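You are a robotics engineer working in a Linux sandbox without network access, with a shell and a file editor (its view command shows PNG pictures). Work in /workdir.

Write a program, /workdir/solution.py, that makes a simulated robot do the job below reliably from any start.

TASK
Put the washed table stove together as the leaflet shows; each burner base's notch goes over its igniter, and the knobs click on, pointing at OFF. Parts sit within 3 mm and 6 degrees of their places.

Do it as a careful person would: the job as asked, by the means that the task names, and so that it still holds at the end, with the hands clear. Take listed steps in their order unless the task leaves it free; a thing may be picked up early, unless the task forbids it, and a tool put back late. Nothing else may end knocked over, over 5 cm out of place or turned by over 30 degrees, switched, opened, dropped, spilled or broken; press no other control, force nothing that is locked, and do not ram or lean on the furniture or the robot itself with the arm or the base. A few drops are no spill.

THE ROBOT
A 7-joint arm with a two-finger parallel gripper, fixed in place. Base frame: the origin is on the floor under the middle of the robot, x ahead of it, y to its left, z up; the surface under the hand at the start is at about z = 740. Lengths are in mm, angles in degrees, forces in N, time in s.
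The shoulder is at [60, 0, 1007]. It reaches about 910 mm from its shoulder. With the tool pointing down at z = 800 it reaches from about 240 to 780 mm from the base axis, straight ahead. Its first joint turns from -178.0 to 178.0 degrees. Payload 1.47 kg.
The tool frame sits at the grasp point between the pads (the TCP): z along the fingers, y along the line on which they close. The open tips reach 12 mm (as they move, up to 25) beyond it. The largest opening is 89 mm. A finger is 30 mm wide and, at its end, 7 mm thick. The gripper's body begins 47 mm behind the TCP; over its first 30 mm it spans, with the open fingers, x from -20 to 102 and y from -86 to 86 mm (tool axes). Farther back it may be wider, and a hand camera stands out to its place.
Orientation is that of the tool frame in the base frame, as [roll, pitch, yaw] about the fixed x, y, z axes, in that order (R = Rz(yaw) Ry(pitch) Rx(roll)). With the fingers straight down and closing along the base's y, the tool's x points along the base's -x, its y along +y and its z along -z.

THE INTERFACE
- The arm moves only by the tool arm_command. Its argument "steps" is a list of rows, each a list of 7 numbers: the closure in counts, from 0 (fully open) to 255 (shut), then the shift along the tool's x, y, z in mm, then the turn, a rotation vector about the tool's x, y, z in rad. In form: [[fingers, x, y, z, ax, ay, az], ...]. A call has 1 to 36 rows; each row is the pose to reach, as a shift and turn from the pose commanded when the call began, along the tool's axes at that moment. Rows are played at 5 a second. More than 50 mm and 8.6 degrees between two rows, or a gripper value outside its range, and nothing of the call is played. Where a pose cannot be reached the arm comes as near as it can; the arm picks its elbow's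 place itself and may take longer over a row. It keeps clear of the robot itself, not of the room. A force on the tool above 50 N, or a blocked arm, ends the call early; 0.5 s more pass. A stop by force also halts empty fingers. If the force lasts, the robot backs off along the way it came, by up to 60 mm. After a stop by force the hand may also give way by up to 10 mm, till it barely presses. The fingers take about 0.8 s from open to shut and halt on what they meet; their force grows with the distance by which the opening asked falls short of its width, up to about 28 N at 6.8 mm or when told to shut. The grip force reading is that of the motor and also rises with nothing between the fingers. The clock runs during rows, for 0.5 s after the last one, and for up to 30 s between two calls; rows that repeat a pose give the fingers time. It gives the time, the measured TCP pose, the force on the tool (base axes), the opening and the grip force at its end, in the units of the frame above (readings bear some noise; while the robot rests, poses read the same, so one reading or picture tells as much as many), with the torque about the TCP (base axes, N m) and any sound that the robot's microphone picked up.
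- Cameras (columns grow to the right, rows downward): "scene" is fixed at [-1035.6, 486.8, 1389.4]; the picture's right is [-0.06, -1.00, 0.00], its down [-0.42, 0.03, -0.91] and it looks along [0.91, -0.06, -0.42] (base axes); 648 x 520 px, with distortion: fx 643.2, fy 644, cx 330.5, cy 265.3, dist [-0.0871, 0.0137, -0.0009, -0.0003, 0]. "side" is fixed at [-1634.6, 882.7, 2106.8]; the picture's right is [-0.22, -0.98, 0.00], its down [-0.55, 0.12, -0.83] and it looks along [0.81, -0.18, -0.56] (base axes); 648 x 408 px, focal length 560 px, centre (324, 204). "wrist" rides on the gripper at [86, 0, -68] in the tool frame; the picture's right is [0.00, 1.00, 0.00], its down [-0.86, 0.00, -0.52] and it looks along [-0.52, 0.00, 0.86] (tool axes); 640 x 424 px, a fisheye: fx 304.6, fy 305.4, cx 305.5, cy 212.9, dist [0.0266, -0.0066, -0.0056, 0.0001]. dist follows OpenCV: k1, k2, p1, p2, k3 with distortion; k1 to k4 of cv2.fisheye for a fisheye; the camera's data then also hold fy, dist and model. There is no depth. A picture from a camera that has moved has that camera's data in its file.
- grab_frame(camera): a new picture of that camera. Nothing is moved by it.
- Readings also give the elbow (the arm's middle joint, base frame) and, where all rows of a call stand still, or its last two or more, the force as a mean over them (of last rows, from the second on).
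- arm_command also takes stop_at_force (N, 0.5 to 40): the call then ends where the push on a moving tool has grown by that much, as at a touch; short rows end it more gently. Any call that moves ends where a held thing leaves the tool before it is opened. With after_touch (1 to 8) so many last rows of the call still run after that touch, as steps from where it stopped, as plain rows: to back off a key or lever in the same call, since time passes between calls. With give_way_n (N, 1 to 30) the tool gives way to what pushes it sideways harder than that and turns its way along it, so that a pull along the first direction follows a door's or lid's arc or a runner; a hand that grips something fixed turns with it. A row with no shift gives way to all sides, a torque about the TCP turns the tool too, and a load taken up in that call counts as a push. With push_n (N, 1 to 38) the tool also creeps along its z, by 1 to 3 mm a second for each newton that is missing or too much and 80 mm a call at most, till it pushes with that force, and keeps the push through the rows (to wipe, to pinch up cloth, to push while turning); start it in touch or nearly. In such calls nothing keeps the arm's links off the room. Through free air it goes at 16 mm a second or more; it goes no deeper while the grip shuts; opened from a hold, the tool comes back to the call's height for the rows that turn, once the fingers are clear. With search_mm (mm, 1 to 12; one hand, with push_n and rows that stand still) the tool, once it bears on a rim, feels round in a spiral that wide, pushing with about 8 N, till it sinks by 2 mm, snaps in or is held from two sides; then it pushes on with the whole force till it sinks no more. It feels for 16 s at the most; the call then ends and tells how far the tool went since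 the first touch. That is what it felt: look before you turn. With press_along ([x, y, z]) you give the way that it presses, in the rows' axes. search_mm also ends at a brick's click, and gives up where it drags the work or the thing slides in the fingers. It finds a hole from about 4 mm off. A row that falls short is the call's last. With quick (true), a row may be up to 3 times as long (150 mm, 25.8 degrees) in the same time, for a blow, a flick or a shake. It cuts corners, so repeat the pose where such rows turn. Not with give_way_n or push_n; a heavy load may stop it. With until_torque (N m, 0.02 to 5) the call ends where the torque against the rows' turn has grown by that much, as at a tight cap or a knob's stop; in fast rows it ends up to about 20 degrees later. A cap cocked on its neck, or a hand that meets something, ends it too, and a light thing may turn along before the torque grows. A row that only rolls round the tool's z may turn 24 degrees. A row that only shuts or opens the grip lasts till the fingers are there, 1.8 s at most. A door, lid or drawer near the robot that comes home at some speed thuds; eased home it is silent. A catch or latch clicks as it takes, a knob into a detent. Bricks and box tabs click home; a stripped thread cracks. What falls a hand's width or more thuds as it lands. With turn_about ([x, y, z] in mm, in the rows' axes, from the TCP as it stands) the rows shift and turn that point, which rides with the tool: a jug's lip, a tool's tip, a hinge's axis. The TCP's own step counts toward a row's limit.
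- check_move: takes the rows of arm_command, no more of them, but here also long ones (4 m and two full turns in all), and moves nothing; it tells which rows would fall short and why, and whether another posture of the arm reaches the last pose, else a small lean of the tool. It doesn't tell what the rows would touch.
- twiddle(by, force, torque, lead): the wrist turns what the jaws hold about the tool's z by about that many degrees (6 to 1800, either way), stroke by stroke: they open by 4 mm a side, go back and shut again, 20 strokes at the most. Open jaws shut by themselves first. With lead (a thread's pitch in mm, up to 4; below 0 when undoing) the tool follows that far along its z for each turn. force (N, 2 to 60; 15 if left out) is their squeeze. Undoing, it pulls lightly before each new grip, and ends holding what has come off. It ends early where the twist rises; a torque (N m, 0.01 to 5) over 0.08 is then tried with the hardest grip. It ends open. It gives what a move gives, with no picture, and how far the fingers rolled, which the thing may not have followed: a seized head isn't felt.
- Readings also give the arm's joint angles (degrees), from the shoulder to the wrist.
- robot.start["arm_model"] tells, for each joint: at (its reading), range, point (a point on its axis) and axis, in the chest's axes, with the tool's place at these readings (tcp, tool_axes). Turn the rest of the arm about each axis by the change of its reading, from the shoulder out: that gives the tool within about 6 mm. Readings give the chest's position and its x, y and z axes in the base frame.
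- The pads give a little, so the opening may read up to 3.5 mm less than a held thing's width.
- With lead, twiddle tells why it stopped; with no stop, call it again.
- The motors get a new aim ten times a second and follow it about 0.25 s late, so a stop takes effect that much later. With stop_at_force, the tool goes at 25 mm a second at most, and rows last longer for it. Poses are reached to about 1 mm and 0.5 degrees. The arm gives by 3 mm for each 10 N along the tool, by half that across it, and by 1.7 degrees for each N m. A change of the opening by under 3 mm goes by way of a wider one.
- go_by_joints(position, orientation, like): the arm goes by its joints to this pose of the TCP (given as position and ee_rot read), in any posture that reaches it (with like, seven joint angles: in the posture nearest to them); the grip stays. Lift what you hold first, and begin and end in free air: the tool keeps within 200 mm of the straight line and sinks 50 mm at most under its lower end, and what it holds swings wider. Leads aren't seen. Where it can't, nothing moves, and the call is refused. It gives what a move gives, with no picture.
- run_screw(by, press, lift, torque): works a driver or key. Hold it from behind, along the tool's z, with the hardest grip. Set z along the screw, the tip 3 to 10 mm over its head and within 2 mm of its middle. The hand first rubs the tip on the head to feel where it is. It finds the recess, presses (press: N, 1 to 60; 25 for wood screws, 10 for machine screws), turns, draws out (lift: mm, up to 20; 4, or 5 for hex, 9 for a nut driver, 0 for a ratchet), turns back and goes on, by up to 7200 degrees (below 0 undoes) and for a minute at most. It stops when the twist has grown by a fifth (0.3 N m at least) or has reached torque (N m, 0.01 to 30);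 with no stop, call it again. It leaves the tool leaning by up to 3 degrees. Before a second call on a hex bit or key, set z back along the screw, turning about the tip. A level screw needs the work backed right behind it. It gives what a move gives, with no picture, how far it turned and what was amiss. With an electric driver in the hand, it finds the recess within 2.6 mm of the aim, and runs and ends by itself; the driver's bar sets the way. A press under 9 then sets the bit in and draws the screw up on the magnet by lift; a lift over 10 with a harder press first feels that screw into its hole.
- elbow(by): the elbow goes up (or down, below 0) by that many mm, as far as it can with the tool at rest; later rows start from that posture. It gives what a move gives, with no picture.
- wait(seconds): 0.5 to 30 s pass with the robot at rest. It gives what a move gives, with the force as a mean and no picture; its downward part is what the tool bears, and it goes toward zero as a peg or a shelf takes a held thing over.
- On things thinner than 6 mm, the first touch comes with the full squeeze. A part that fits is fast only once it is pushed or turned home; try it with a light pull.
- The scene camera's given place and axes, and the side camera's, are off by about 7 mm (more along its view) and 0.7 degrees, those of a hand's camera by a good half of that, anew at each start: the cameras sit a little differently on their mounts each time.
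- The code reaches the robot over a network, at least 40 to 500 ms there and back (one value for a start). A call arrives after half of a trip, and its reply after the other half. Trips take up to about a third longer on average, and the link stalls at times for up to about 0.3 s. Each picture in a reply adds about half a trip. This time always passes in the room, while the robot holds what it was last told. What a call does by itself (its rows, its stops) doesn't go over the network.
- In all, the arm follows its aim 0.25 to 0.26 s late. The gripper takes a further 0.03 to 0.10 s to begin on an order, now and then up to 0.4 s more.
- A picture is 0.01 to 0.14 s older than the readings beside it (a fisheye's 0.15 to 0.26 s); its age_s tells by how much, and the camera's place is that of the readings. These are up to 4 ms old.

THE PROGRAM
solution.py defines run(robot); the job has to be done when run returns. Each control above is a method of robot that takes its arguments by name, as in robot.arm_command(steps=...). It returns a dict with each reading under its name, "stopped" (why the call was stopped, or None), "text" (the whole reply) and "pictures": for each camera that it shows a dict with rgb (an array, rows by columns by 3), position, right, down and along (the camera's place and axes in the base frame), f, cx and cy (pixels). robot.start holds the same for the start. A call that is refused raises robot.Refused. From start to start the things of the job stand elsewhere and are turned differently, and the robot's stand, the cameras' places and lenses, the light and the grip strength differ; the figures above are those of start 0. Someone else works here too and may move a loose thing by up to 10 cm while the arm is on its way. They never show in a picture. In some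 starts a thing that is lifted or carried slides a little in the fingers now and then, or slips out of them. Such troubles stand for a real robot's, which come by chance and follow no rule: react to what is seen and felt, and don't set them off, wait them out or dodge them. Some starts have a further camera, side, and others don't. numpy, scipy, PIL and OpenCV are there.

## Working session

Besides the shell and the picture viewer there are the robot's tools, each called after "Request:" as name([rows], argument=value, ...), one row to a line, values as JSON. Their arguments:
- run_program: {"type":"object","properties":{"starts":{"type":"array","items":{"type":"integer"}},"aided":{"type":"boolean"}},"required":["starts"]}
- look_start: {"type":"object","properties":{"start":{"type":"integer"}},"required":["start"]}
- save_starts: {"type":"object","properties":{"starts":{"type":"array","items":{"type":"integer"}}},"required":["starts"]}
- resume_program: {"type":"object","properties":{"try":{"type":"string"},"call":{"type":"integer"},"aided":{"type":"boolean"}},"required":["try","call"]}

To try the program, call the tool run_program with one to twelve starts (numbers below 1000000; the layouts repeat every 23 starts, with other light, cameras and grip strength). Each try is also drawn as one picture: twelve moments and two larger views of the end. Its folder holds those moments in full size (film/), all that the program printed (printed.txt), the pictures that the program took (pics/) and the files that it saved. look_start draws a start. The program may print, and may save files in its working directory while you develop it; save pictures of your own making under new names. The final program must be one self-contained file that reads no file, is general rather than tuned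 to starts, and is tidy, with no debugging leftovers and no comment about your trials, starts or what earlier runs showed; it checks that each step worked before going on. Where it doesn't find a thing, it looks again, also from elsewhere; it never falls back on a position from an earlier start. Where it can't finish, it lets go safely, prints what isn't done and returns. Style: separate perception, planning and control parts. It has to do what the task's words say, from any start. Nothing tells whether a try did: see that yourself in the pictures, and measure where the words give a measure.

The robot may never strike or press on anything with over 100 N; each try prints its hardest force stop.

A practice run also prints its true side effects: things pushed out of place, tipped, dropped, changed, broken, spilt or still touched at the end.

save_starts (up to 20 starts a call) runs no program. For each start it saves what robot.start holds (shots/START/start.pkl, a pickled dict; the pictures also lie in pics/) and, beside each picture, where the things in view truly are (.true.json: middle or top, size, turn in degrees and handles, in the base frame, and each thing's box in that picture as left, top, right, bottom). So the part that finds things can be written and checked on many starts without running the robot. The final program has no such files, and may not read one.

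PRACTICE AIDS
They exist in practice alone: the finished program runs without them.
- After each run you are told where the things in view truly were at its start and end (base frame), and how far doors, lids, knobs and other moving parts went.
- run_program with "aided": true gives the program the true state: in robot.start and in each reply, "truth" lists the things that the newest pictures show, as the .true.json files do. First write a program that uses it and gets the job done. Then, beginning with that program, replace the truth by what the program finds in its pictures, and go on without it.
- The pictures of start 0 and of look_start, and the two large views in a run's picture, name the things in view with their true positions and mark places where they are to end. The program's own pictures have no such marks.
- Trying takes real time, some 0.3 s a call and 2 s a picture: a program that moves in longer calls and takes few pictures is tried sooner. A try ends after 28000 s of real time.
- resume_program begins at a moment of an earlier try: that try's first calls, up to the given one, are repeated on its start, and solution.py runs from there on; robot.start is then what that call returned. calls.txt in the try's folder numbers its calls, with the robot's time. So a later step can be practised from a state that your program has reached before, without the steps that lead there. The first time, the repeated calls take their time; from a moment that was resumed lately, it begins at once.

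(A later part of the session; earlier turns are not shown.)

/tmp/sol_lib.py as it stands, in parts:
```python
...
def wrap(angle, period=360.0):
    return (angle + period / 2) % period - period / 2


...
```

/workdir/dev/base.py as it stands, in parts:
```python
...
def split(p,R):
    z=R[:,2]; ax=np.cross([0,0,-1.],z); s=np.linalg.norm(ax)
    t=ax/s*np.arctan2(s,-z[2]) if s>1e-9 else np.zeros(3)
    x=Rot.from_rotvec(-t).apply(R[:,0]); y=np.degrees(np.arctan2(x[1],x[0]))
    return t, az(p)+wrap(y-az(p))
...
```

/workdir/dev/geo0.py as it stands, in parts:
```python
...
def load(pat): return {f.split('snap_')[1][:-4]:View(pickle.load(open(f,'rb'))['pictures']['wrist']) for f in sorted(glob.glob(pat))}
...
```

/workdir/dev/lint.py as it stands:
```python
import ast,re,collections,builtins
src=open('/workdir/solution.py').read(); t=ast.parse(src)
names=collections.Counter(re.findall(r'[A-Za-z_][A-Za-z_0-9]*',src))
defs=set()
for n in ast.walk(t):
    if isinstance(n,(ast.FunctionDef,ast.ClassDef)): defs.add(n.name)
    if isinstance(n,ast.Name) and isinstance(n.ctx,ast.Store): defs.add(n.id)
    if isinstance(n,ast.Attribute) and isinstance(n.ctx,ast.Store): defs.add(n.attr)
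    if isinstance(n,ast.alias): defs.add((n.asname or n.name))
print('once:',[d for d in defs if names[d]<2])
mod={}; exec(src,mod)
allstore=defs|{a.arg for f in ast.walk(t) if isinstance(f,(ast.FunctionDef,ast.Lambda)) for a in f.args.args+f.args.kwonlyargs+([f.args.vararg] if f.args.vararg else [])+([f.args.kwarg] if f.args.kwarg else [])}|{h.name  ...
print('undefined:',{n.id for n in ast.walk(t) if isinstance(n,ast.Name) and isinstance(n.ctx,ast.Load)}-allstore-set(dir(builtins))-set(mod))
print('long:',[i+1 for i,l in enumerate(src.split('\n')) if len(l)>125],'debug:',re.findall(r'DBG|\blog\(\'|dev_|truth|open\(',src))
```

Request:
run_program(starts=[318,314,321,319,299,300,301,302,303,304,305,306])

```text
start 318: the program ran to its end; ended at 562 s after 280 calls; force stops 0; side effects: none; picture: runs/031_start318/film.png
truly, at the start (base frame, mm): table stove middle [297.0, 396.0, 783.0], turned -45.0 degrees; drip pan middle [-93.0, 650.0, 755.0], turned -4.0 degrees; large burner base middle [89.0, 557.0, 756.0], turned -70.0 degrees; large flame ring middle [149.0, 617.0, 754.0], turned -45.0 degrees; large burner cap middle [209.0, 677.0, 755.0], turned -45.0 degrees; wire grate middle [75.0, 742.0, 773.0], turned -45.0 degrees; drip pan middle [513.0, 18.0, 755.0], turned -77.0 degrees; small burner base middle [438.0, 185.0, 756.0], turned -156.0 degrees; small flame ring middle [642.0, 364.0, 746.0], turned 31.0 degrees; small burner cap middle [564.0, 297.0, 755.0], turned -45.0 degrees; wire grate middle [717.0, 178.0, 770.0], turned 10.0 degrees; gas knob middle [-16.0, 449.0, 752.0], turned -65.0 degrees; gas knob middle [393.0, 82.0, 760.0], turned 83.0 degrees; table stove leaflet middle [513.0, 614.0, 873.0], turned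 -40.0 degrees; large burner board middle [53.0, 657.0, 744.0], turned -45.0 degrees
truly, at the end (base frame, mm): table stove middle [297.0, 396.0, 783.0], turned -45.0 degrees; drip pan middle [240.0, 478.0, 813.0], turned -33.0 degrees; large burner base middle [240.0, 477.0, 820.0], turned -45.0 degrees; large flame ring middle [240.0, 478.0, 829.0], turned -90.0 degrees; large burner cap middle [240.0, 478.0, 836.0], turned -60.0 degrees; wire grate middle [240.0, 478.0, 831.0], turned -45.0 degrees; drip pan middle [379.0, 339.0, 813.0], turned -32.0 degrees; small burner base middle [379.0, 339.0, 820.0], turned -45.0 degrees; small flame ring middle [379.0, 340.0, 829.0], turned 136.0 degrees; small burner cap middle [379.0, 341.0, 836.0], turned -13.0 degrees; wire grate middle [379.0, 339.0, 831.0], turned 45.0 degrees; gas knob middle [156.0, 393.0, 821.0], turned -46.0 degrees; gas knob middle [294.0, 255.0, 821.0], turned -44.0 degrees; table stove leaflet middle [513.0, 614.0, 873.0], turned -40.0 degrees; small burner board middle [544.0, 141.0, 744.0], turned -45.0 degrees; large burner board middle [53.0, 657.0, 744.0], turned -45.0 degrees
The stove is put together.

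start 314: the program ran to its end; ended at 637 s after 313 calls; force stops 0; side effects: none; picture: runs/031_start314/film.png
truly, at the start (base frame, mm): table stove middle [439.0, 20.0, 783.0], turned -90.0 degrees; drip pan middle [295.0, 473.0, 755.0], turned 106.0 degrees; large burner base middle [390.0, 279.0, 756.0], turned -115.0 degrees; large flame ring middle [475.0, 279.0, 754.0], turned -90.0 degrees; large burner cap middle [559.0, 279.0, 755.0], turned -90.0 degrees; wire grate middle [511.0, 420.0, 773.0], turned -90.0 degrees; drip pan middle [340.0, -477.0, 754.0], turned -164.0 degrees; small burner base middle [361.0, -356.0, 756.0], turned 4.0 degrees; small flame ring middle [475.0, -239.0, 754.0], turned -90.0 degrees; small burner cap middle [649.0, -290.0, 747.0], turned 49.0 degrees; wire grate middle [541.0, -462.0, 771.0], turned 14.0 degrees; gas knob middle [264.0, 253.0, 757.0], turned -74.0 degrees; gas knob middle [280.0, -221.0, 760.0], turned -37.0 degrees; table stove leaflet middle [737.0, -16.0, 873.0], turned -97.0 degrees; large burner board middle [435.0, 375.0, 744.0], turned -90.0 degrees
truly, at the end (base frame, mm): table stove middle [439.0, 20.0, 783.0], turned -90.0 degrees; drip pan middle [458.0, 118.0, 813.0], turned 61.0 degrees; large burner base middle [457.0, 118.0, 820.0], turned -90.0 degrees; large flame ring middle [458.0, 118.0, 829.0], turned -150.0 degrees; large burner cap middle [458.0, 118.0, 836.0], turned -102.0 degrees; wire grate middle [457.0, 119.0, 831.0], turned -90.0 degrees; drip pan middle [458.0, -78.0, 813.0], turned -113.0 degrees; small burner base middle [458.0, -77.0, 820.0], turned -90.0 degrees; small flame ring middle [458.0, -78.0, 829.0], turned -45.0 degrees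; small burner cap middle [457.0, -78.0, 836.0], turned 141.0 degrees; wire grate middle [458.0, -78.0, 831.0], turned 0.0 degrees; gas knob middle [338.0, 118.0, 821.0], turned -90.0 degrees; gas knob middle [338.0, -78.0, 821.0], turned -90.0 degrees; table stove leaflet middle [737.0, -16.0, 873.0], turned -97.0 degrees; small burner board middle [435.0, -335.0, 744.0], turned -90.0 degrees; large burner board middle [435.0, 375.0, 744.0], turned -90.0 degrees
Trouble with the left large burner base: the arm was stopped in row 8: the held thing left the tool; the commanded pose is now the measured one.
The stove is put together.

start 321: the program ran to its end; ended at 630 s after 303 calls; force stops 0; side effects: none; picture: runs/031_start321/film.png
truly, at the start (base frame, mm): table stove middle [261.0, 431.0, 783.0], turned -45.0 degrees; drip pan middle [-155.0, 695.0, 755.0], turned 34.0 degrees; large burner base middle [5.0, 543.0, 756.0], turned -122.0 degrees; large flame ring middle [103.0, 639.0, 754.0], turned -45.0 degrees; large burner cap middle [163.0, 699.0, 755.0], turned -45.0 degrees; wire grate middle [29.0, 764.0, 773.0], turned -45.0 degrees; drip pan middle [470.0, 19.0, 755.0], turned -7.0 degrees; small burner base middle [376.0, 188.0, 756.0], turned 94.0 degrees; small flame ring middle [505.0, 301.0, 754.0], turned 179.0 degrees; small burner cap middle [575.0, 352.0, 751.0], turned -168.0 degrees; wire grate middle [657.0, 199.0, 772.0], turned -5.0 degrees; gas knob middle [-33.0, 472.0, 757.0], turned 59.0 degrees; gas knob middle [258.0, 174.0, 752.0], turned 11.0 degrees; table stove leaflet middle [463.0, 636.0, 873.0], turned -40.0 degrees
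truly, at the end (base frame, mm): table stove middle [261.0, 431.0, 783.0], turned -45.0 degrees; drip pan middle [205.0, 513.0, 813.0], turned 18.0 degrees; large burner base middle [204.0, 513.0, 820.0], turned -47.0 degrees; large flame ring middle [204.0, 513.0, 829.0], turned -81.0 degrees; large burner cap middle [205.0, 513.0, 836.0], turned -45.0 degrees; wire grate middle [205.0, 512.0, 831.0], turned -134.0 degrees; drip pan middle [344.0, 374.0, 813.0], turned 37.0 degrees; small burner base middle [344.0, 375.0, 820.0], turned -45.0 degrees; small flame ring middle [344.0, 375.0, 829.0], turned -120.0 degrees; small burner cap middle [343.0, 375.0, 836.0], turned -135.0 degrees; wire grate middle [344.0, 376.0, 831.0], turned 45.0 degrees; gas knob middle [120.0, 428.0, 821.0], turned -45.0 degrees; gas knob middle [259.0, 290.0, 821.0], turned -45.0 degrees; table stove leaflet middle [463.0, 636.0, 873.0], turned -40.0 degrees; large burner board middle [7.0, 679.0, 744.0], turned -45.0 degrees; small burner board middle [509.0, 177.0, 744.0], turned -45.0 degrees
Trouble with the right drip pan: it has slipped out.
The stove is put together.

start 319: the program ran to its end; ended at 701 s after 315 calls; force stops 0; side effects: none; picture: runs/031_start319/film.png
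truly, at the start (base frame, mm): table stove middle [403.0, 360.0, 783.0], turned -45.0 degrees; drip pan middle [14.0, 553.0, 755.0], turned 49.0 degrees; large burner base middle [175.0, 521.0, 756.0], turned -146.0 degrees; large flame ring middle [245.0, 569.0, 754.0], turned -45.0 degrees; large burner cap middle [304.0, 628.0, 755.0], turned -45.0 degrees; wire grate middle [170.0, 694.0, 773.0], turned -45.0 degrees; drip pan middle [692.0, -40.0, 754.0], turned 156.0 degrees; small burner base middle [466.0, 61.0, 756.0], turned -103.0 degrees; small flame ring middle [535.0, -36.0, 754.0], turned -20.0 degrees; small burner cap middle [753.0, 338.0, 747.0], turned 175.0 degrees; wire grate middle [782.0, 181.0, 772.0], turned 138.0 degrees; gas knob middle [141.0, 388.0, 752.0], turned -156.0 degrees; gas knob middle [381.0, 120.0, 752.0], turned 54.0 degrees; small burner board middle [630.0, 93.0, 744.0], turned -45.0 degrees
truly, at the end (base frame, mm): table stove middle [403.0, 360.0, 783.0], turned -45.0 degrees; drip pan middle [346.0, 442.0, 813.0], turned 19.0 degrees; large burner base middle [347.0, 442.0, 820.0], turned -44.0 degrees; large flame ring middle [346.0, 443.0, 829.0], turned -137.0 degrees; large burner cap middle [346.0, 442.0, 836.0], turned -61.0 degrees; wire grate middle [347.0, 443.0, 831.0], turned -45.0 degrees; drip pan middle [484.0, 304.0, 813.0], turned -158.0 degrees; small burner base middle [485.0, 304.0, 820.0], turned -49.0 degrees; small flame ring middle [486.0, 304.0, 829.0], turned 13.0 degrees; small burner cap middle [485.0, 303.0, 836.0], turned 115.0 degrees; wire grate middle [485.0, 305.0, 831.0], turned 135.0 degrees; gas knob middle [262.0, 358.0, 821.0], turned -44.0 degrees; gas knob middle [400.0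, 219.0, 821.0], turned -46.0 degrees; table stove leaflet middle [593.0, 554.0, 873.0], turned -46.0 degrees; small burner board middle [630.0, 93.0, 744.0], turned -45.0 degrees; large burner board middle [149.0, 608.0, 744.0], turned -45.0 degrees
Trouble with the left large burner base: the fingers did not close on it.
Trouble with the left large flame ring: the arm was stopped in row 7: the held thing left the tool; the commanded pose is now the measured one.
The stove is put together.

start 299: the program ran to its end; ended at 537 s after 288 calls; force stops 0; side effects: none; picture: runs/031_start299/film.png
truly, at the start (base frame, mm): table stove middle [297.0, 466.0, 783.0], turned -45.0 degrees; drip pan middle [-122.0, 671.0, 755.0], turned -167.0 degrees; large burner base middle [22.0, 627.0, 756.0], turned -156.0 degrees; large flame ring middle [136.0, 667.0, 754.0], turned -44.0 degrees; large burner cap middle [195.0, 727.0, 755.0], turned -44.0 degrees; wire grate middle [60.0, 792.0, 773.0], turned -44.0 degrees; drip pan middle [494.0, 127.0, 755.0], turned 51.0 degrees; small burner base middle [447.0, 244.0, 756.0], turned -22.0 degrees; small flame ring middle [656.0, 383.0, 746.0], turned -93.0 degrees; small burner cap middle [528.0, 283.0, 755.0], turned -135.0 degrees; wire grate middle [632.0, 223.0, 773.0], turned -47.0 degrees; gas knob middle [78.0, 446.0, 752.0], turned -161.0 degrees; gas knob middle [388.0, 189.0, 760.0], turned -77.0 degrees; table stove leaflet middle [536.0, 663.0, 873.0], turned -39.0 degrees
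truly, at the end (base frame, mm): table stove middle [297.0, 466.0, 783.0], turned -45.0 degrees; drip pan middle [240.0, 549.0, 813.0], turned 163.0 degrees; large burner base middle [240.0, 549.0, 820.0], turned -46.0 degrees; large flame ring middle [240.0, 549.0, 829.0], turned -90.0 degrees; large burner cap middle [240.0, 549.0, 836.0], turned -60.0 degrees; wire grate middle [241.0, 548.0, 831.0], turned 45.0 degrees; drip pan middle [378.0, 410.0, 813.0], turned 80.0 degrees; small burner base middle [379.0, 410.0, 820.0], turned -45.0 degrees; small flame ring middle [379.0, 410.0, 829.0], turned -78.0 degrees; small burner cap middle [379.0, 410.0, 836.0], turned -60.0 degrees; wire grate middle [379.0, 410.0, 831.0], turned 45.0 degrees; gas knob middle [156.0, 464.0, 821.0], turned -45.0 degrees; gas knob middle [294.0, 325.0, 821.0], turned -45.0 degrees; table stove leaflet middle [536.0, 663.0, 873.0], turned -39.0 degrees; large burner board middle [39.0, 706.0, 744.0], turned -44.0 degrees; small burner board middle [545.0, 204.0, 744.0], turned -47.0 degrees
The stove is put together.

start 300: the program ran to its end; ended at 540 s after 305 calls; force stops 0; side effects: none; picture: runs/031_start300/film.png
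truly, at the start (base frame, mm): table stove middle [367.0, 396.0, 783.0], turned -45.0 degrees; drip pan middle [-10.0, 564.0, 755.0], turned 48.0 degrees; large burner base middle [146.0, 536.0, 756.0], turned -69.0 degrees; large flame ring middle [205.0, 597.0, 754.0], turned -44.0 degrees; large burner cap middle [264.0, 657.0, 755.0], turned -44.0 degrees; wire grate middle [130.0, 722.0, 773.0], turned -44.0 degrees; drip pan middle [551.0, 13.0, 755.0], turned -120.0 degrees; small burner base middle [512.0, 166.0, 756.0], turned -20.0 degrees; small flame ring middle [600.0, 276.0, 754.0], turned 97.0 degrees; small burner cap middle [726.0, 345.0, 747.0], turned 45.0 degrees; wire grate middle [787.0, 148.0, 771.0], turned -71.0 degrees; gas knob middle [73.0, 472.0, 760.0], turned 142.0 degrees; gas knob middle [291.0, 230.0, 752.0], turned -74.0 degrees; large burner board middle [109.0, 636.0, 744.0], turned -44.0 degrees
truly, at the end (base frame, mm): table stove middle [367.0, 396.0, 783.0], turned -45.0 degrees; drip pan middle [311.0, 479.0, 813.0], turned 18.0 degrees; large burner base middle [311.0, 477.0, 820.0], turned -45.0 degrees; large flame ring middle [311.0, 478.0, 829.0], turned -90.0 degrees; large burner cap middle [311.0, 478.0, 836.0], turned -59.0 degrees; wire grate middle [310.0, 479.0, 831.0], turned -45.0 degrees; drip pan middle [450.0, 340.0, 813.0], turned -90.0 degrees; small burner base middle [450.0, 339.0, 820.0], turned -46.0 degrees; small flame ring middle [449.0, 340.0, 829.0], turned 157.0 degrees; small burner cap middle [449.0, 339.0, 836.0], turned 56.0 degrees; wire grate middle [450.0, 341.0, 831.0], turned -45.0 degrees; gas knob middle [226.0, 393.0, 821.0], turned -45.0 degrees; gas knob middle [365.0,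 255.0, 821.0], turned -46.0 degrees; table stove leaflet middle [593.0, 609.0, 873.0], turned -32.0 degrees; large burner board middle [109.0, 636.0, 744.0], turned -44.0 degrees; small burner board middle [612.0, 129.0, 744.0], turned -45.0 degrees
Trouble with the left large burner base: it is no longer where it was.
Trouble with the right small burner cap: it has slipped out.
The stove is put together.

start 301: the program ran to its end; ended at 559 s after 284 calls; force stops 0; side effects: none; picture: runs/031_start301/film.png
truly, at the start (base frame, mm): table stove middle [283.0, 452.0, 783.0], turned -46.0 degrees; drip pan middle [-96.0, 660.0, 755.0], turned -178.0 degrees; large burner base middle [33.0, 594.0, 756.0], turned 21.0 degrees; large flame ring middle [139.0, 675.0, 754.0], turned -45.0 degrees; large burner cap middle [198.0, 734.0, 755.0], turned -45.0 degrees; wire grate middle [64.0, 800.0, 773.0], turned -45.0 degrees; drip pan middle [608.0, 88.0, 755.0], turned -10.0 degrees; small burner base middle [461.0, 255.0, 756.0], turned 108.0 degrees; small flame ring middle [619.0, 418.0, 746.0], turned 74.0 degrees; small burner cap middle [564.0, 368.0, 755.0], turned -45.0 degrees; wire grate middle [678.0, 281.0, 773.0], turned 143.0 degrees; gas knob middle [-34.0, 549.0, 757.0], turned 169.0 degrees; gas knob middle [408.0, 102.0, 757.0], turned 140.0 degrees
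truly, at the end (base frame, mm): table stove middle [283.0, 452.0, 783.0], turned -46.0 degrees; drip pan middle [228.0, 537.0, 813.0], turned 150.0 degrees; large burner base middle [228.0, 535.0, 820.0], turned -46.0 degrees; large flame ring middle [228.0, 536.0, 829.0], turned -76.0 degrees; large burner cap middle [227.0, 536.0, 836.0], turned -46.0 degrees; wire grate middle [228.0, 536.0, 831.0], turned -46.0 degrees; drip pan middle [364.0, 395.0, 813.0], turned 34.0 degrees; small burner base middle [364.0, 395.0, 820.0], turned -46.0 degrees; small flame ring middle [363.0, 395.0, 829.0], turned -138.0 degrees; small burner cap middle [364.0, 394.0, 836.0], turned -9.0 degrees; wire grate middle [363.0, 395.0, 831.0], turned -136.0 degrees; gas knob middle [141.0, 453.0, 821.0], turned -46.0 degrees; gas knob middle [277.0, 312.0, 821.0], turned -47.0 degrees; table stove leaflet middle [488.0, 657.0, 873.0], turned -45.0 degrees; large burner board middle [42.0, 714.0, 744.0], turned -45.0 degrees; small burner board middle [544.0, 212.0, 744.0], turned -45.0 degrees
The stove is put together.

start 302: the program ran to its end; ended at 542 s after 293 calls; force stops 0; side effects: none; picture: runs/031_start302/film.png
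truly, at the start (base frame, mm): table stove middle [289.0, 461.0, 783.0], turned -44.0 degrees; drip pan middle [-91.0, 670.0, 755.0], turned -102.0 degrees; large burner base middle [78.0, 614.0, 756.0], turned -70.0 degrees; large flame ring middle [139.0, 675.0, 754.0], turned -45.0 degrees; large burner cap middle [198.0, 734.0, 755.0], turned -45.0 degrees; wire grate middle [64.0, 800.0, 773.0], turned -45.0 degrees; drip pan middle [506.0, 117.0, 755.0], turned -45.0 degrees; small burner base middle [445.0, 248.0, 756.0], turned -20.0 degrees; small flame ring middle [540.0, 279.0, 754.0], turned -73.0 degrees; small burner cap middle [611.0, 361.0, 755.0], turned 123.0 degrees; wire grate middle [677.0, 201.0, 773.0], turned -60.0 degrees; gas knob middle [-13.0, 553.0, 760.0], turned -136.0 degrees; gas knob middle [371.0, 198.0, 760.0], turned -142.0 degrees; small burner board middle [544.0, 212.0, 744.0], turned -45.0 degrees; table stove leaflet middle [540.0, 662.0, 873.0], turned -53.0 degrees
truly, at the end (base frame, mm): table stove middle [289.0, 461.0, 783.0], turned -44.0 degrees; drip pan middle [232.0, 544.0, 813.0], turned -132.0 degrees; large burner base middle [232.0, 543.0, 820.0], turned -44.0 degrees; large flame ring middle [232.0, 544.0, 829.0], turned -91.0 degrees; large burner cap middle [232.0, 543.0, 836.0], turned -60.0 degrees; wire grate middle [232.0, 543.0, 831.0], turned -44.0 degrees; drip pan middle [372.0, 406.0, 813.0], turned 0.0 degrees; small burner base middle [372.0, 406.0, 820.0], turned -44.0 degrees; small flame ring middle [372.0, 406.0, 829.0], turned -21.0 degrees; small burner cap middle [372.0, 406.0, 836.0], turned 139.0 degrees; wire grate middle [372.0, 406.0, 831.0], turned 46.0 degrees; gas knob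 middle [148.0, 457.0, 821.0], turned -45.0 degrees; gas knob middle [288.0, 320.0, 821.0], turned -44.0 degrees; table stove leaflet middle [540.0, 662.0, 873.0], turned -53.0 degrees; large burner board middle [42.0, 714.0, 744.0], turned -45.0 degrees; small burner board middle [544.0, 212.0, 744.0], turned -45.0 degrees
Trouble with the right wire grate: the arm was stopped in row 14: the held thing left the tool; the commanded pose is now the measured one.
The stove is put together.

start 303: the program ran to its end; ended at 502 s after 278 calls; force stops 0; side effects: none; picture: runs/031_start303/film.png
truly, at the start (base frame, mm): table stove middle [539.0, 170.0, 783.0], turned -90.0 degrees; drip pan middle [441.0, 565.0, 755.0], turned -90.0 degrees; large burner base middle [490.0, 429.0, 756.0], turned -115.0 degrees; large flame ring middle [575.0, 429.0, 754.0], turned -90.0 degrees; large burner cap middle [659.0, 429.0, 755.0], turned -90.0 degrees; wire grate middle [611.0, 570.0, 773.0], turned -90.0 degrees; drip pan middle [391.0, -227.0, 755.0], turned 58.0 degrees; small burner base middle [512.0, -103.0, 756.0], turned 92.0 degrees; small flame ring middle [368.0, 79.0, 746.0], turned 73.0 degrees; small burner cap middle [659.0, -89.0, 755.0], turned -90.0 degrees; wire grate middle [684.0, -253.0, 772.0], turned 151.0 degrees; gas knob middle [376.0, 458.0, 760.0], turned -122.0 degrees; gas knob middle [360.0, -42.0, 752.0], turned -128.0 degrees; small burner board middle [535.0, -185.0, 744.0], turned -90.0 degrees
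truly, at the end (base frame, mm): table stove middle [539.0, 170.0, 783.0], turned -90.0 degrees; drip pan middle [559.0, 269.0, 813.0], turned -119.0 degrees; large burner base middle [558.0, 268.0, 820.0], turned -90.0 degrees; large flame ring middle [558.0, 268.0, 829.0], turned -135.0 degrees; large burner cap middle [558.0, 268.0, 836.0], turned -104.0 degrees; wire grate middle [559.0, 269.0, 831.0], turned -90.0 degrees; drip pan middle [558.0, 73.0, 813.0], turned 102.0 degrees; small burner base middle [557.0, 72.0, 820.0], turned -89.0 degrees; small flame ring middle [558.0, 72.0, 829.0], turned -93.0 degrees; small burner cap middle [559.0, 72.0, 836.0], turned -45.0 degrees; wire grate middle [558.0, 72.0, 831.0], turned 180.0 degrees; gas knob middle [438.0, 268.0, 821.0], turned -91.0 degrees; gas knob middle [438.0, 72.0, 821.0], turned -90.0 degrees; table stove leaflet middle [835.0, 120.0, 873.0], turned -84.0 degrees; small burner board middle [535.0, -185.0, 744.0], turned -90.0 degrees; large burner board middle [535.0, 525.0, 744.0], turned -90.0 degrees
The stove is put together.

start 304: the program ran to its end; ended at 525 s after 284 calls; force stops 0; side effects: none; picture: runs/031_start304/film.png
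truly, at the start (base frame, mm): table stove middle [367.0, 396.0, 783.0], turned -45.0 degrees; drip pan middle [-19.0, 583.0, 755.0], turned -144.0 degrees; large burner base middle [131.0, 555.0, 756.0], turned -148.0 degrees; large flame ring middle [209.0, 604.0, 754.0], turned -45.0 degrees; large burner cap middle [269.0, 663.0, 755.0], turned -45.0 degrees; wire grate middle [135.0, 729.0, 773.0], turned -45.0 degrees; drip pan middle [645.0, 67.0, 755.0], turned -31.0 degrees; small burner base middle [527.0, 161.0, 756.0], turned 66.0 degrees; small flame ring middle [304.0, 214.0, 746.0], turned 131.0 degrees; small burner cap middle [624.0, 292.0, 755.0], turned -43.0 degrees; wire grate middle [752.0, 257.0, 771.0], turned -135.0 degrees; gas knob middle [42.0, 488.0, 760.0], turned 128.0 degrees; gas knob middle [486.0, 65.0, 760.0], turned -81.0 degrees; large burner board middle [113.0, 643.0, 744.0], turned -45.0 degrees
truly, at the end (base frame, mm): table stove middle [367.0, 396.0, 783.0], turned -45.0 degrees; drip pan middle [312.0, 478.0, 813.0], turned -176.0 degrees; large burner base middle [311.0, 477.0, 820.0], turned -45.0 degrees; large flame ring middle [312.0, 478.0, 829.0], turned -91.0 degrees; large burner cap middle [312.0, 477.0, 836.0], turned -61.0 degrees; wire grate middle [311.0, 477.0, 831.0], turned -45.0 degrees; drip pan middle [450.0, 339.0, 813.0], turned -2.0 degrees; small burner base middle [450.0, 339.0, 820.0], turned -45.0 degrees; small flame ring middle [449.0, 339.0, 829.0], turned 100.0 degrees; small burner cap middle [450.0, 340.0, 836.0], turned 2.0 degrees; wire grate middle [451.0, 340.0, 831.0], turned -135.0 degrees; gas knob middle [226.0, 393.0, 821.0], turned -45.0 degrees; gas knob middle [365.0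, 255.0, 821.0], turned -44.0 degrees; table stove leaflet middle [596.0, 589.0, 873.0], turned -43.0 degrees; small burner board middle [611.0, 136.0, 744.0], turned -43.0 degrees; large burner board middle [113.0, 643.0, 744.0], turned -45.0 degrees
The stove is put together.

start 305: the program ran to its end; ended at 568 s after 280 calls; force stops 0; side effects: none; picture: runs/031_start305/film.png
truly, at the start (base frame, mm): table stove middle [358.0, 383.0, 783.0], turned -44.0 degrees; drip pan middle [-11.0, 586.0, 755.0], turned 97.0 degrees; large burner base middle [149.0, 544.0, 756.0], turned -70.0 degrees; large flame ring middle [209.0, 604.0, 754.0], turned -45.0 degrees; large burner cap middle [269.0, 663.0, 755.0], turned -45.0 degrees; wire grate middle [135.0, 729.0, 773.0], turned -45.0 degrees; drip pan middle [574.0, 18.0, 755.0], turned 50.0 degrees; small burner base middle [513.0, 174.0, 756.0], turned -20.0 degrees; small flame ring middle [605.0, 208.0, 754.0], turned -9.0 degrees; small burner cap middle [644.0, 264.0, 755.0], turned 46.0 degrees; wire grate middle [770.0, 118.0, 772.0], turned -116.0 degrees; gas knob middle [59.0, 479.0, 760.0], turned 155.0 degrees; gas knob middle [457.0, 117.0, 760.0], turned -75.0 degrees; small burner board middle [613.0, 138.0, 744.0], turned -45.0 degrees
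truly, at the end (base frame, mm): table stove middle [358.0, 383.0, 783.0], turned -44.0 degrees; drip pan middle [302.0, 465.0, 813.0], turned 64.0 degrees; large burner base middle [301.0, 465.0, 820.0], turned -45.0 degrees; large flame ring middle [301.0, 465.0, 829.0], turned -89.0 degrees; large burner cap middle [301.0, 464.0, 836.0], turned -59.0 degrees; wire grate middle [301.0, 465.0, 831.0], turned -44.0 degrees; drip pan middle [441.0, 327.0, 813.0], turned 81.0 degrees; small burner base middle [442.0, 328.0, 820.0], turned -44.0 degrees; small flame ring middle [443.0, 329.0, 829.0], turned 7.0 degrees; small burner cap middle [442.0, 329.0, 836.0], turned 62.0 degrees; wire grate middle [441.0, 329.0, 831.0], turned -134.0 degrees; gas knob middle [217.0, 379.0, 821.0], turned -44.0 degrees; gas knob middle [358.0, 242.0, 821.0], turned -44.0 degrees; table stove leaflet middle [611.0, 587.0, 873.0], turned -39.0 degrees; small burner board middle [613.0, 138.0, 744.0], turned -45.0 degrees; large burner board middle [113.0, 643.0, 744.0], turned -45.0 degrees
The stove is put together.

start 306: the program ran to its end; ended at 547 s after 300 calls; force stops 0; side effects: none; picture: runs/031_start306/film.png
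truly, at the start (base frame, mm): table stove middle [539.0, 170.0, 783.0], turned -90.0 degrees; drip pan middle [396.0, 594.0, 755.0], turned 1.0 degrees; large burner base middle [490.0, 429.0, 756.0], turned -115.0 degrees; large flame ring middle [575.0, 429.0, 754.0], turned -90.0 degrees; large burner cap middle [659.0, 429.0, 755.0], turned -90.0 degrees; wire grate middle [611.0, 570.0, 773.0], turned -90.0 degrees; drip pan middle [425.0, -246.0, 755.0], turned -173.0 degrees; small burner base middle [525.0, -85.0, 756.0], turned -156.0 degrees; small flame ring middle [348.0, 164.0, 746.0], turned -45.0 degrees; small burner cap middle [760.0, -135.0, 747.0], turned 51.0 degrees; wire grate middle [602.0, -315.0, 773.0], turned 18.0 degrees; gas knob middle [355.0, 429.0, 752.0], turned -31.0 degrees; gas knob middle [401.0, -132.0, 760.0], turned -16.0 degrees; small burner board middle [525.0, -182.0, 744.0], turned -90.0 degrees
truly, at the end (base frame, mm): table stove middle [539.0, 170.0, 783.0], turned -90.0 degrees; drip pan middle [558.0, 268.0, 813.0], turned -30.0 degrees; large burner base middle [558.0, 269.0, 820.0], turned -91.0 degrees; large flame ring middle [558.0, 269.0, 829.0], turned -140.0 degrees; large burner cap middle [558.0, 269.0, 836.0], turned -106.0 degrees; wire grate middle [559.0, 268.0, 831.0], turned -90.0 degrees; drip pan middle [558.0, 72.0, 813.0], turned -128.0 degrees; small burner base middle [558.0, 73.0, 820.0], turned -91.0 degrees; small flame ring middle [558.0, 73.0, 829.0], turned -14.0 degrees; small burner cap middle [558.0, 73.0, 836.0], turned 156.0 degrees; wire grate middle [558.0, 73.0, 831.0], turned 90.0 degrees; gas knob middle [438.0, 268.0, 821.0], turned -90.0 degrees; gas knob middle [438.0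, 72.0, 821.0], turned -90.0 degrees; table stove leaflet middle [849.0, 134.0, 873.0], turned -90.0 degrees; small burner board middle [525.0, -182.0, 744.0], turned -90.0 degrees; large burner board middle [535.0, 525.0, 744.0], turned -90.0 degrees
Trouble with the right small burner base: the arm was stopped in row 8: the held thing left the tool; the commanded pose is now the measured one.
The stove is put together.
```

```bash
cd /workdir/dev; cat > t39.py <<'EOF'
from lib import *
for run in sorted(glob.glob('/workdir/runs/030*')+glob.glob('/workdir/runs/029*')+glob.glob('/workdir/runs/024*')+glob.glob('/workdir/runs/021*')+glob.glob('/workdir/runs/022*')):
    last={}; out=[]; sy=None
    log=open(run+'/log.txt').read().split('\n'); steps={int(l.split()[0][1:]):' '.join(l.split()[2:5]) for l in log if ' == ' in l}
    for f in sorted(glob.glob(run+'/v*.pkl')):
        n=int(f[-7:-4]); T=pickle.load(open(f,'rb'))['truth'] or []
        for t in T:
            if t['name']=='table stove': sy=t['yaw']
        for t in T:
            if 'burner base' in t['name'] and abs(t['centre'][2]-820)<1.5:
                d=wrap(t['yaw']-sy)
                if t['name'] not in last or abs(d-last[t['name']])>=2:
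                    if abs(d)>=2: out.append((t['name'][:5],n,d,steps[max(k for k in steps if k<n)]))
                    last[t['name']]=d
    if out: print(run[-12:],out)
EOF
python3 t39.py; grep -A12 '== small flame ring\|== small burner cap' ../runs/030_start227/log.txt | grep -v 'known\|first\|turned' | cut -c1-150
```

```text
/021_start10 [('large', 48, -2.0, 'large flame ring')]
/021_start24 [('large', 30, 3.0, 'large burner base')]
s/021_start4 [('large', 30, -4.0, 'large burner base')]
/024_start71 [('small', 48, -2.0, 'small flame ring')]
030_start227 [('small', 48, -3.0, 'small flame ring')]
v43 == small flame ring 1 252.90 12
v43  elbow -47.80
v44  elbow -60.00
v45  second err(-1.1 -0.2 0.1 y0 t0.0/0) 0.87 1.00 z 8.00 cost 0.00 14 wind 4.32
v45  shut 40.80 [0.39 -0.32 -1.5] [-0.02 -0.07 -0.16]
v46  closed rel(-0.25 -0.58 -0.09 | 0.6 -0.6 0.0 s0.69 v0.83)
v47  hover rel(0.45 0.18 0.33 | -0.5 0.6 0.0 s0.79 v0.83) 40.80
v47  down [1.4 2.1 4.7] [0.20 0.60 0.40] {}
v47  wiggled [0.85 2.2 4.2]
v47  wiggled [0.72 2.1 4.2]
v47  wiggled [-0.04 1.5 0.35]
--
v55 == small burner cap 1 334.70 12
v57  second err(-1.5 0.5 0.1 y-0 t0.0/0) 1.00 1.00 z -0.00 cost 2.24 14 wind 44.07
v57  shut 46.30 [0.29 1.7 0.20] [-0.06 -0.20 0.21]
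v58  closed rel(-0.71 1.49 0.12 | -0.0 0.2 -0.1 s0.89 v0.76)
v59  hover rel(-0.17 0.01 -0.10 | -0.2 0.9 -0.2 s0.94 v0.75) 46.30
v59  down [-0.28 -1.3 -0.35] [0.00 -0.50 0.40] {}
v59  centred [1.0 -0.89 0.35]
v61  check True [0.28 0.34 -0.31] 1.18 0.00 0.94 err(-1.1 -0.3 -0.2 y0 t1.2/0)
v61 == wire grate 0 368.20 12
```

```bash
cd /workdir && md5sum solution.py dev/solution_v2.py && wc -l solution.py && python3 dev/lint.py; cat dev/score.py | head -80; ls
```

```text
a92274d9e610d8e10e67143bb0f4fdfe  solution.py
a92274d9e610d8e10e67143bb0f4fdfe  dev/solution_v2.py
2033 solution.py
once: ['run']
undefined: set()
long: [] debug: []
import sys,glob,re,numpy as np
D=[];S=[]
for run in sorted(r for p in sys.argv[1:] for r in glob.glob('/workdir/runs/'+p+'*')):
    try: L=open(run+'/log.txt').read().split('\n')
    except Exception: continue
    ev=[l[:110] for l in L if re.search('TROUB|lost|gone|round|EVERY|NOVIEW|check False|UNROLL|NOGRASP|leaflet',l)]
    print(run.split('/')[-1]); [print('   ',e) for e in ev]
    for l in L:
        m=re.search(r' down \[(.*?)\]',l)
        if m: D.append([float(x) for x in m[1].split()][:2])
        m=re.search(r' shut \S+ \[(.*?)\]',l)
        if m: S.append([float(x) for x in m[1].split()][:2])
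for n,A in (('down',D),('shut',S)):
    r=np.linalg.norm(A,axis=1); print(n,len(r),'median %.2f p90 %.2f p98 %.2f'%tuple(np.percentile(r,(50,90,98))))
dev
pics
runs
shots
solution.py
src
src_bak_0006
start0
tab.py
```

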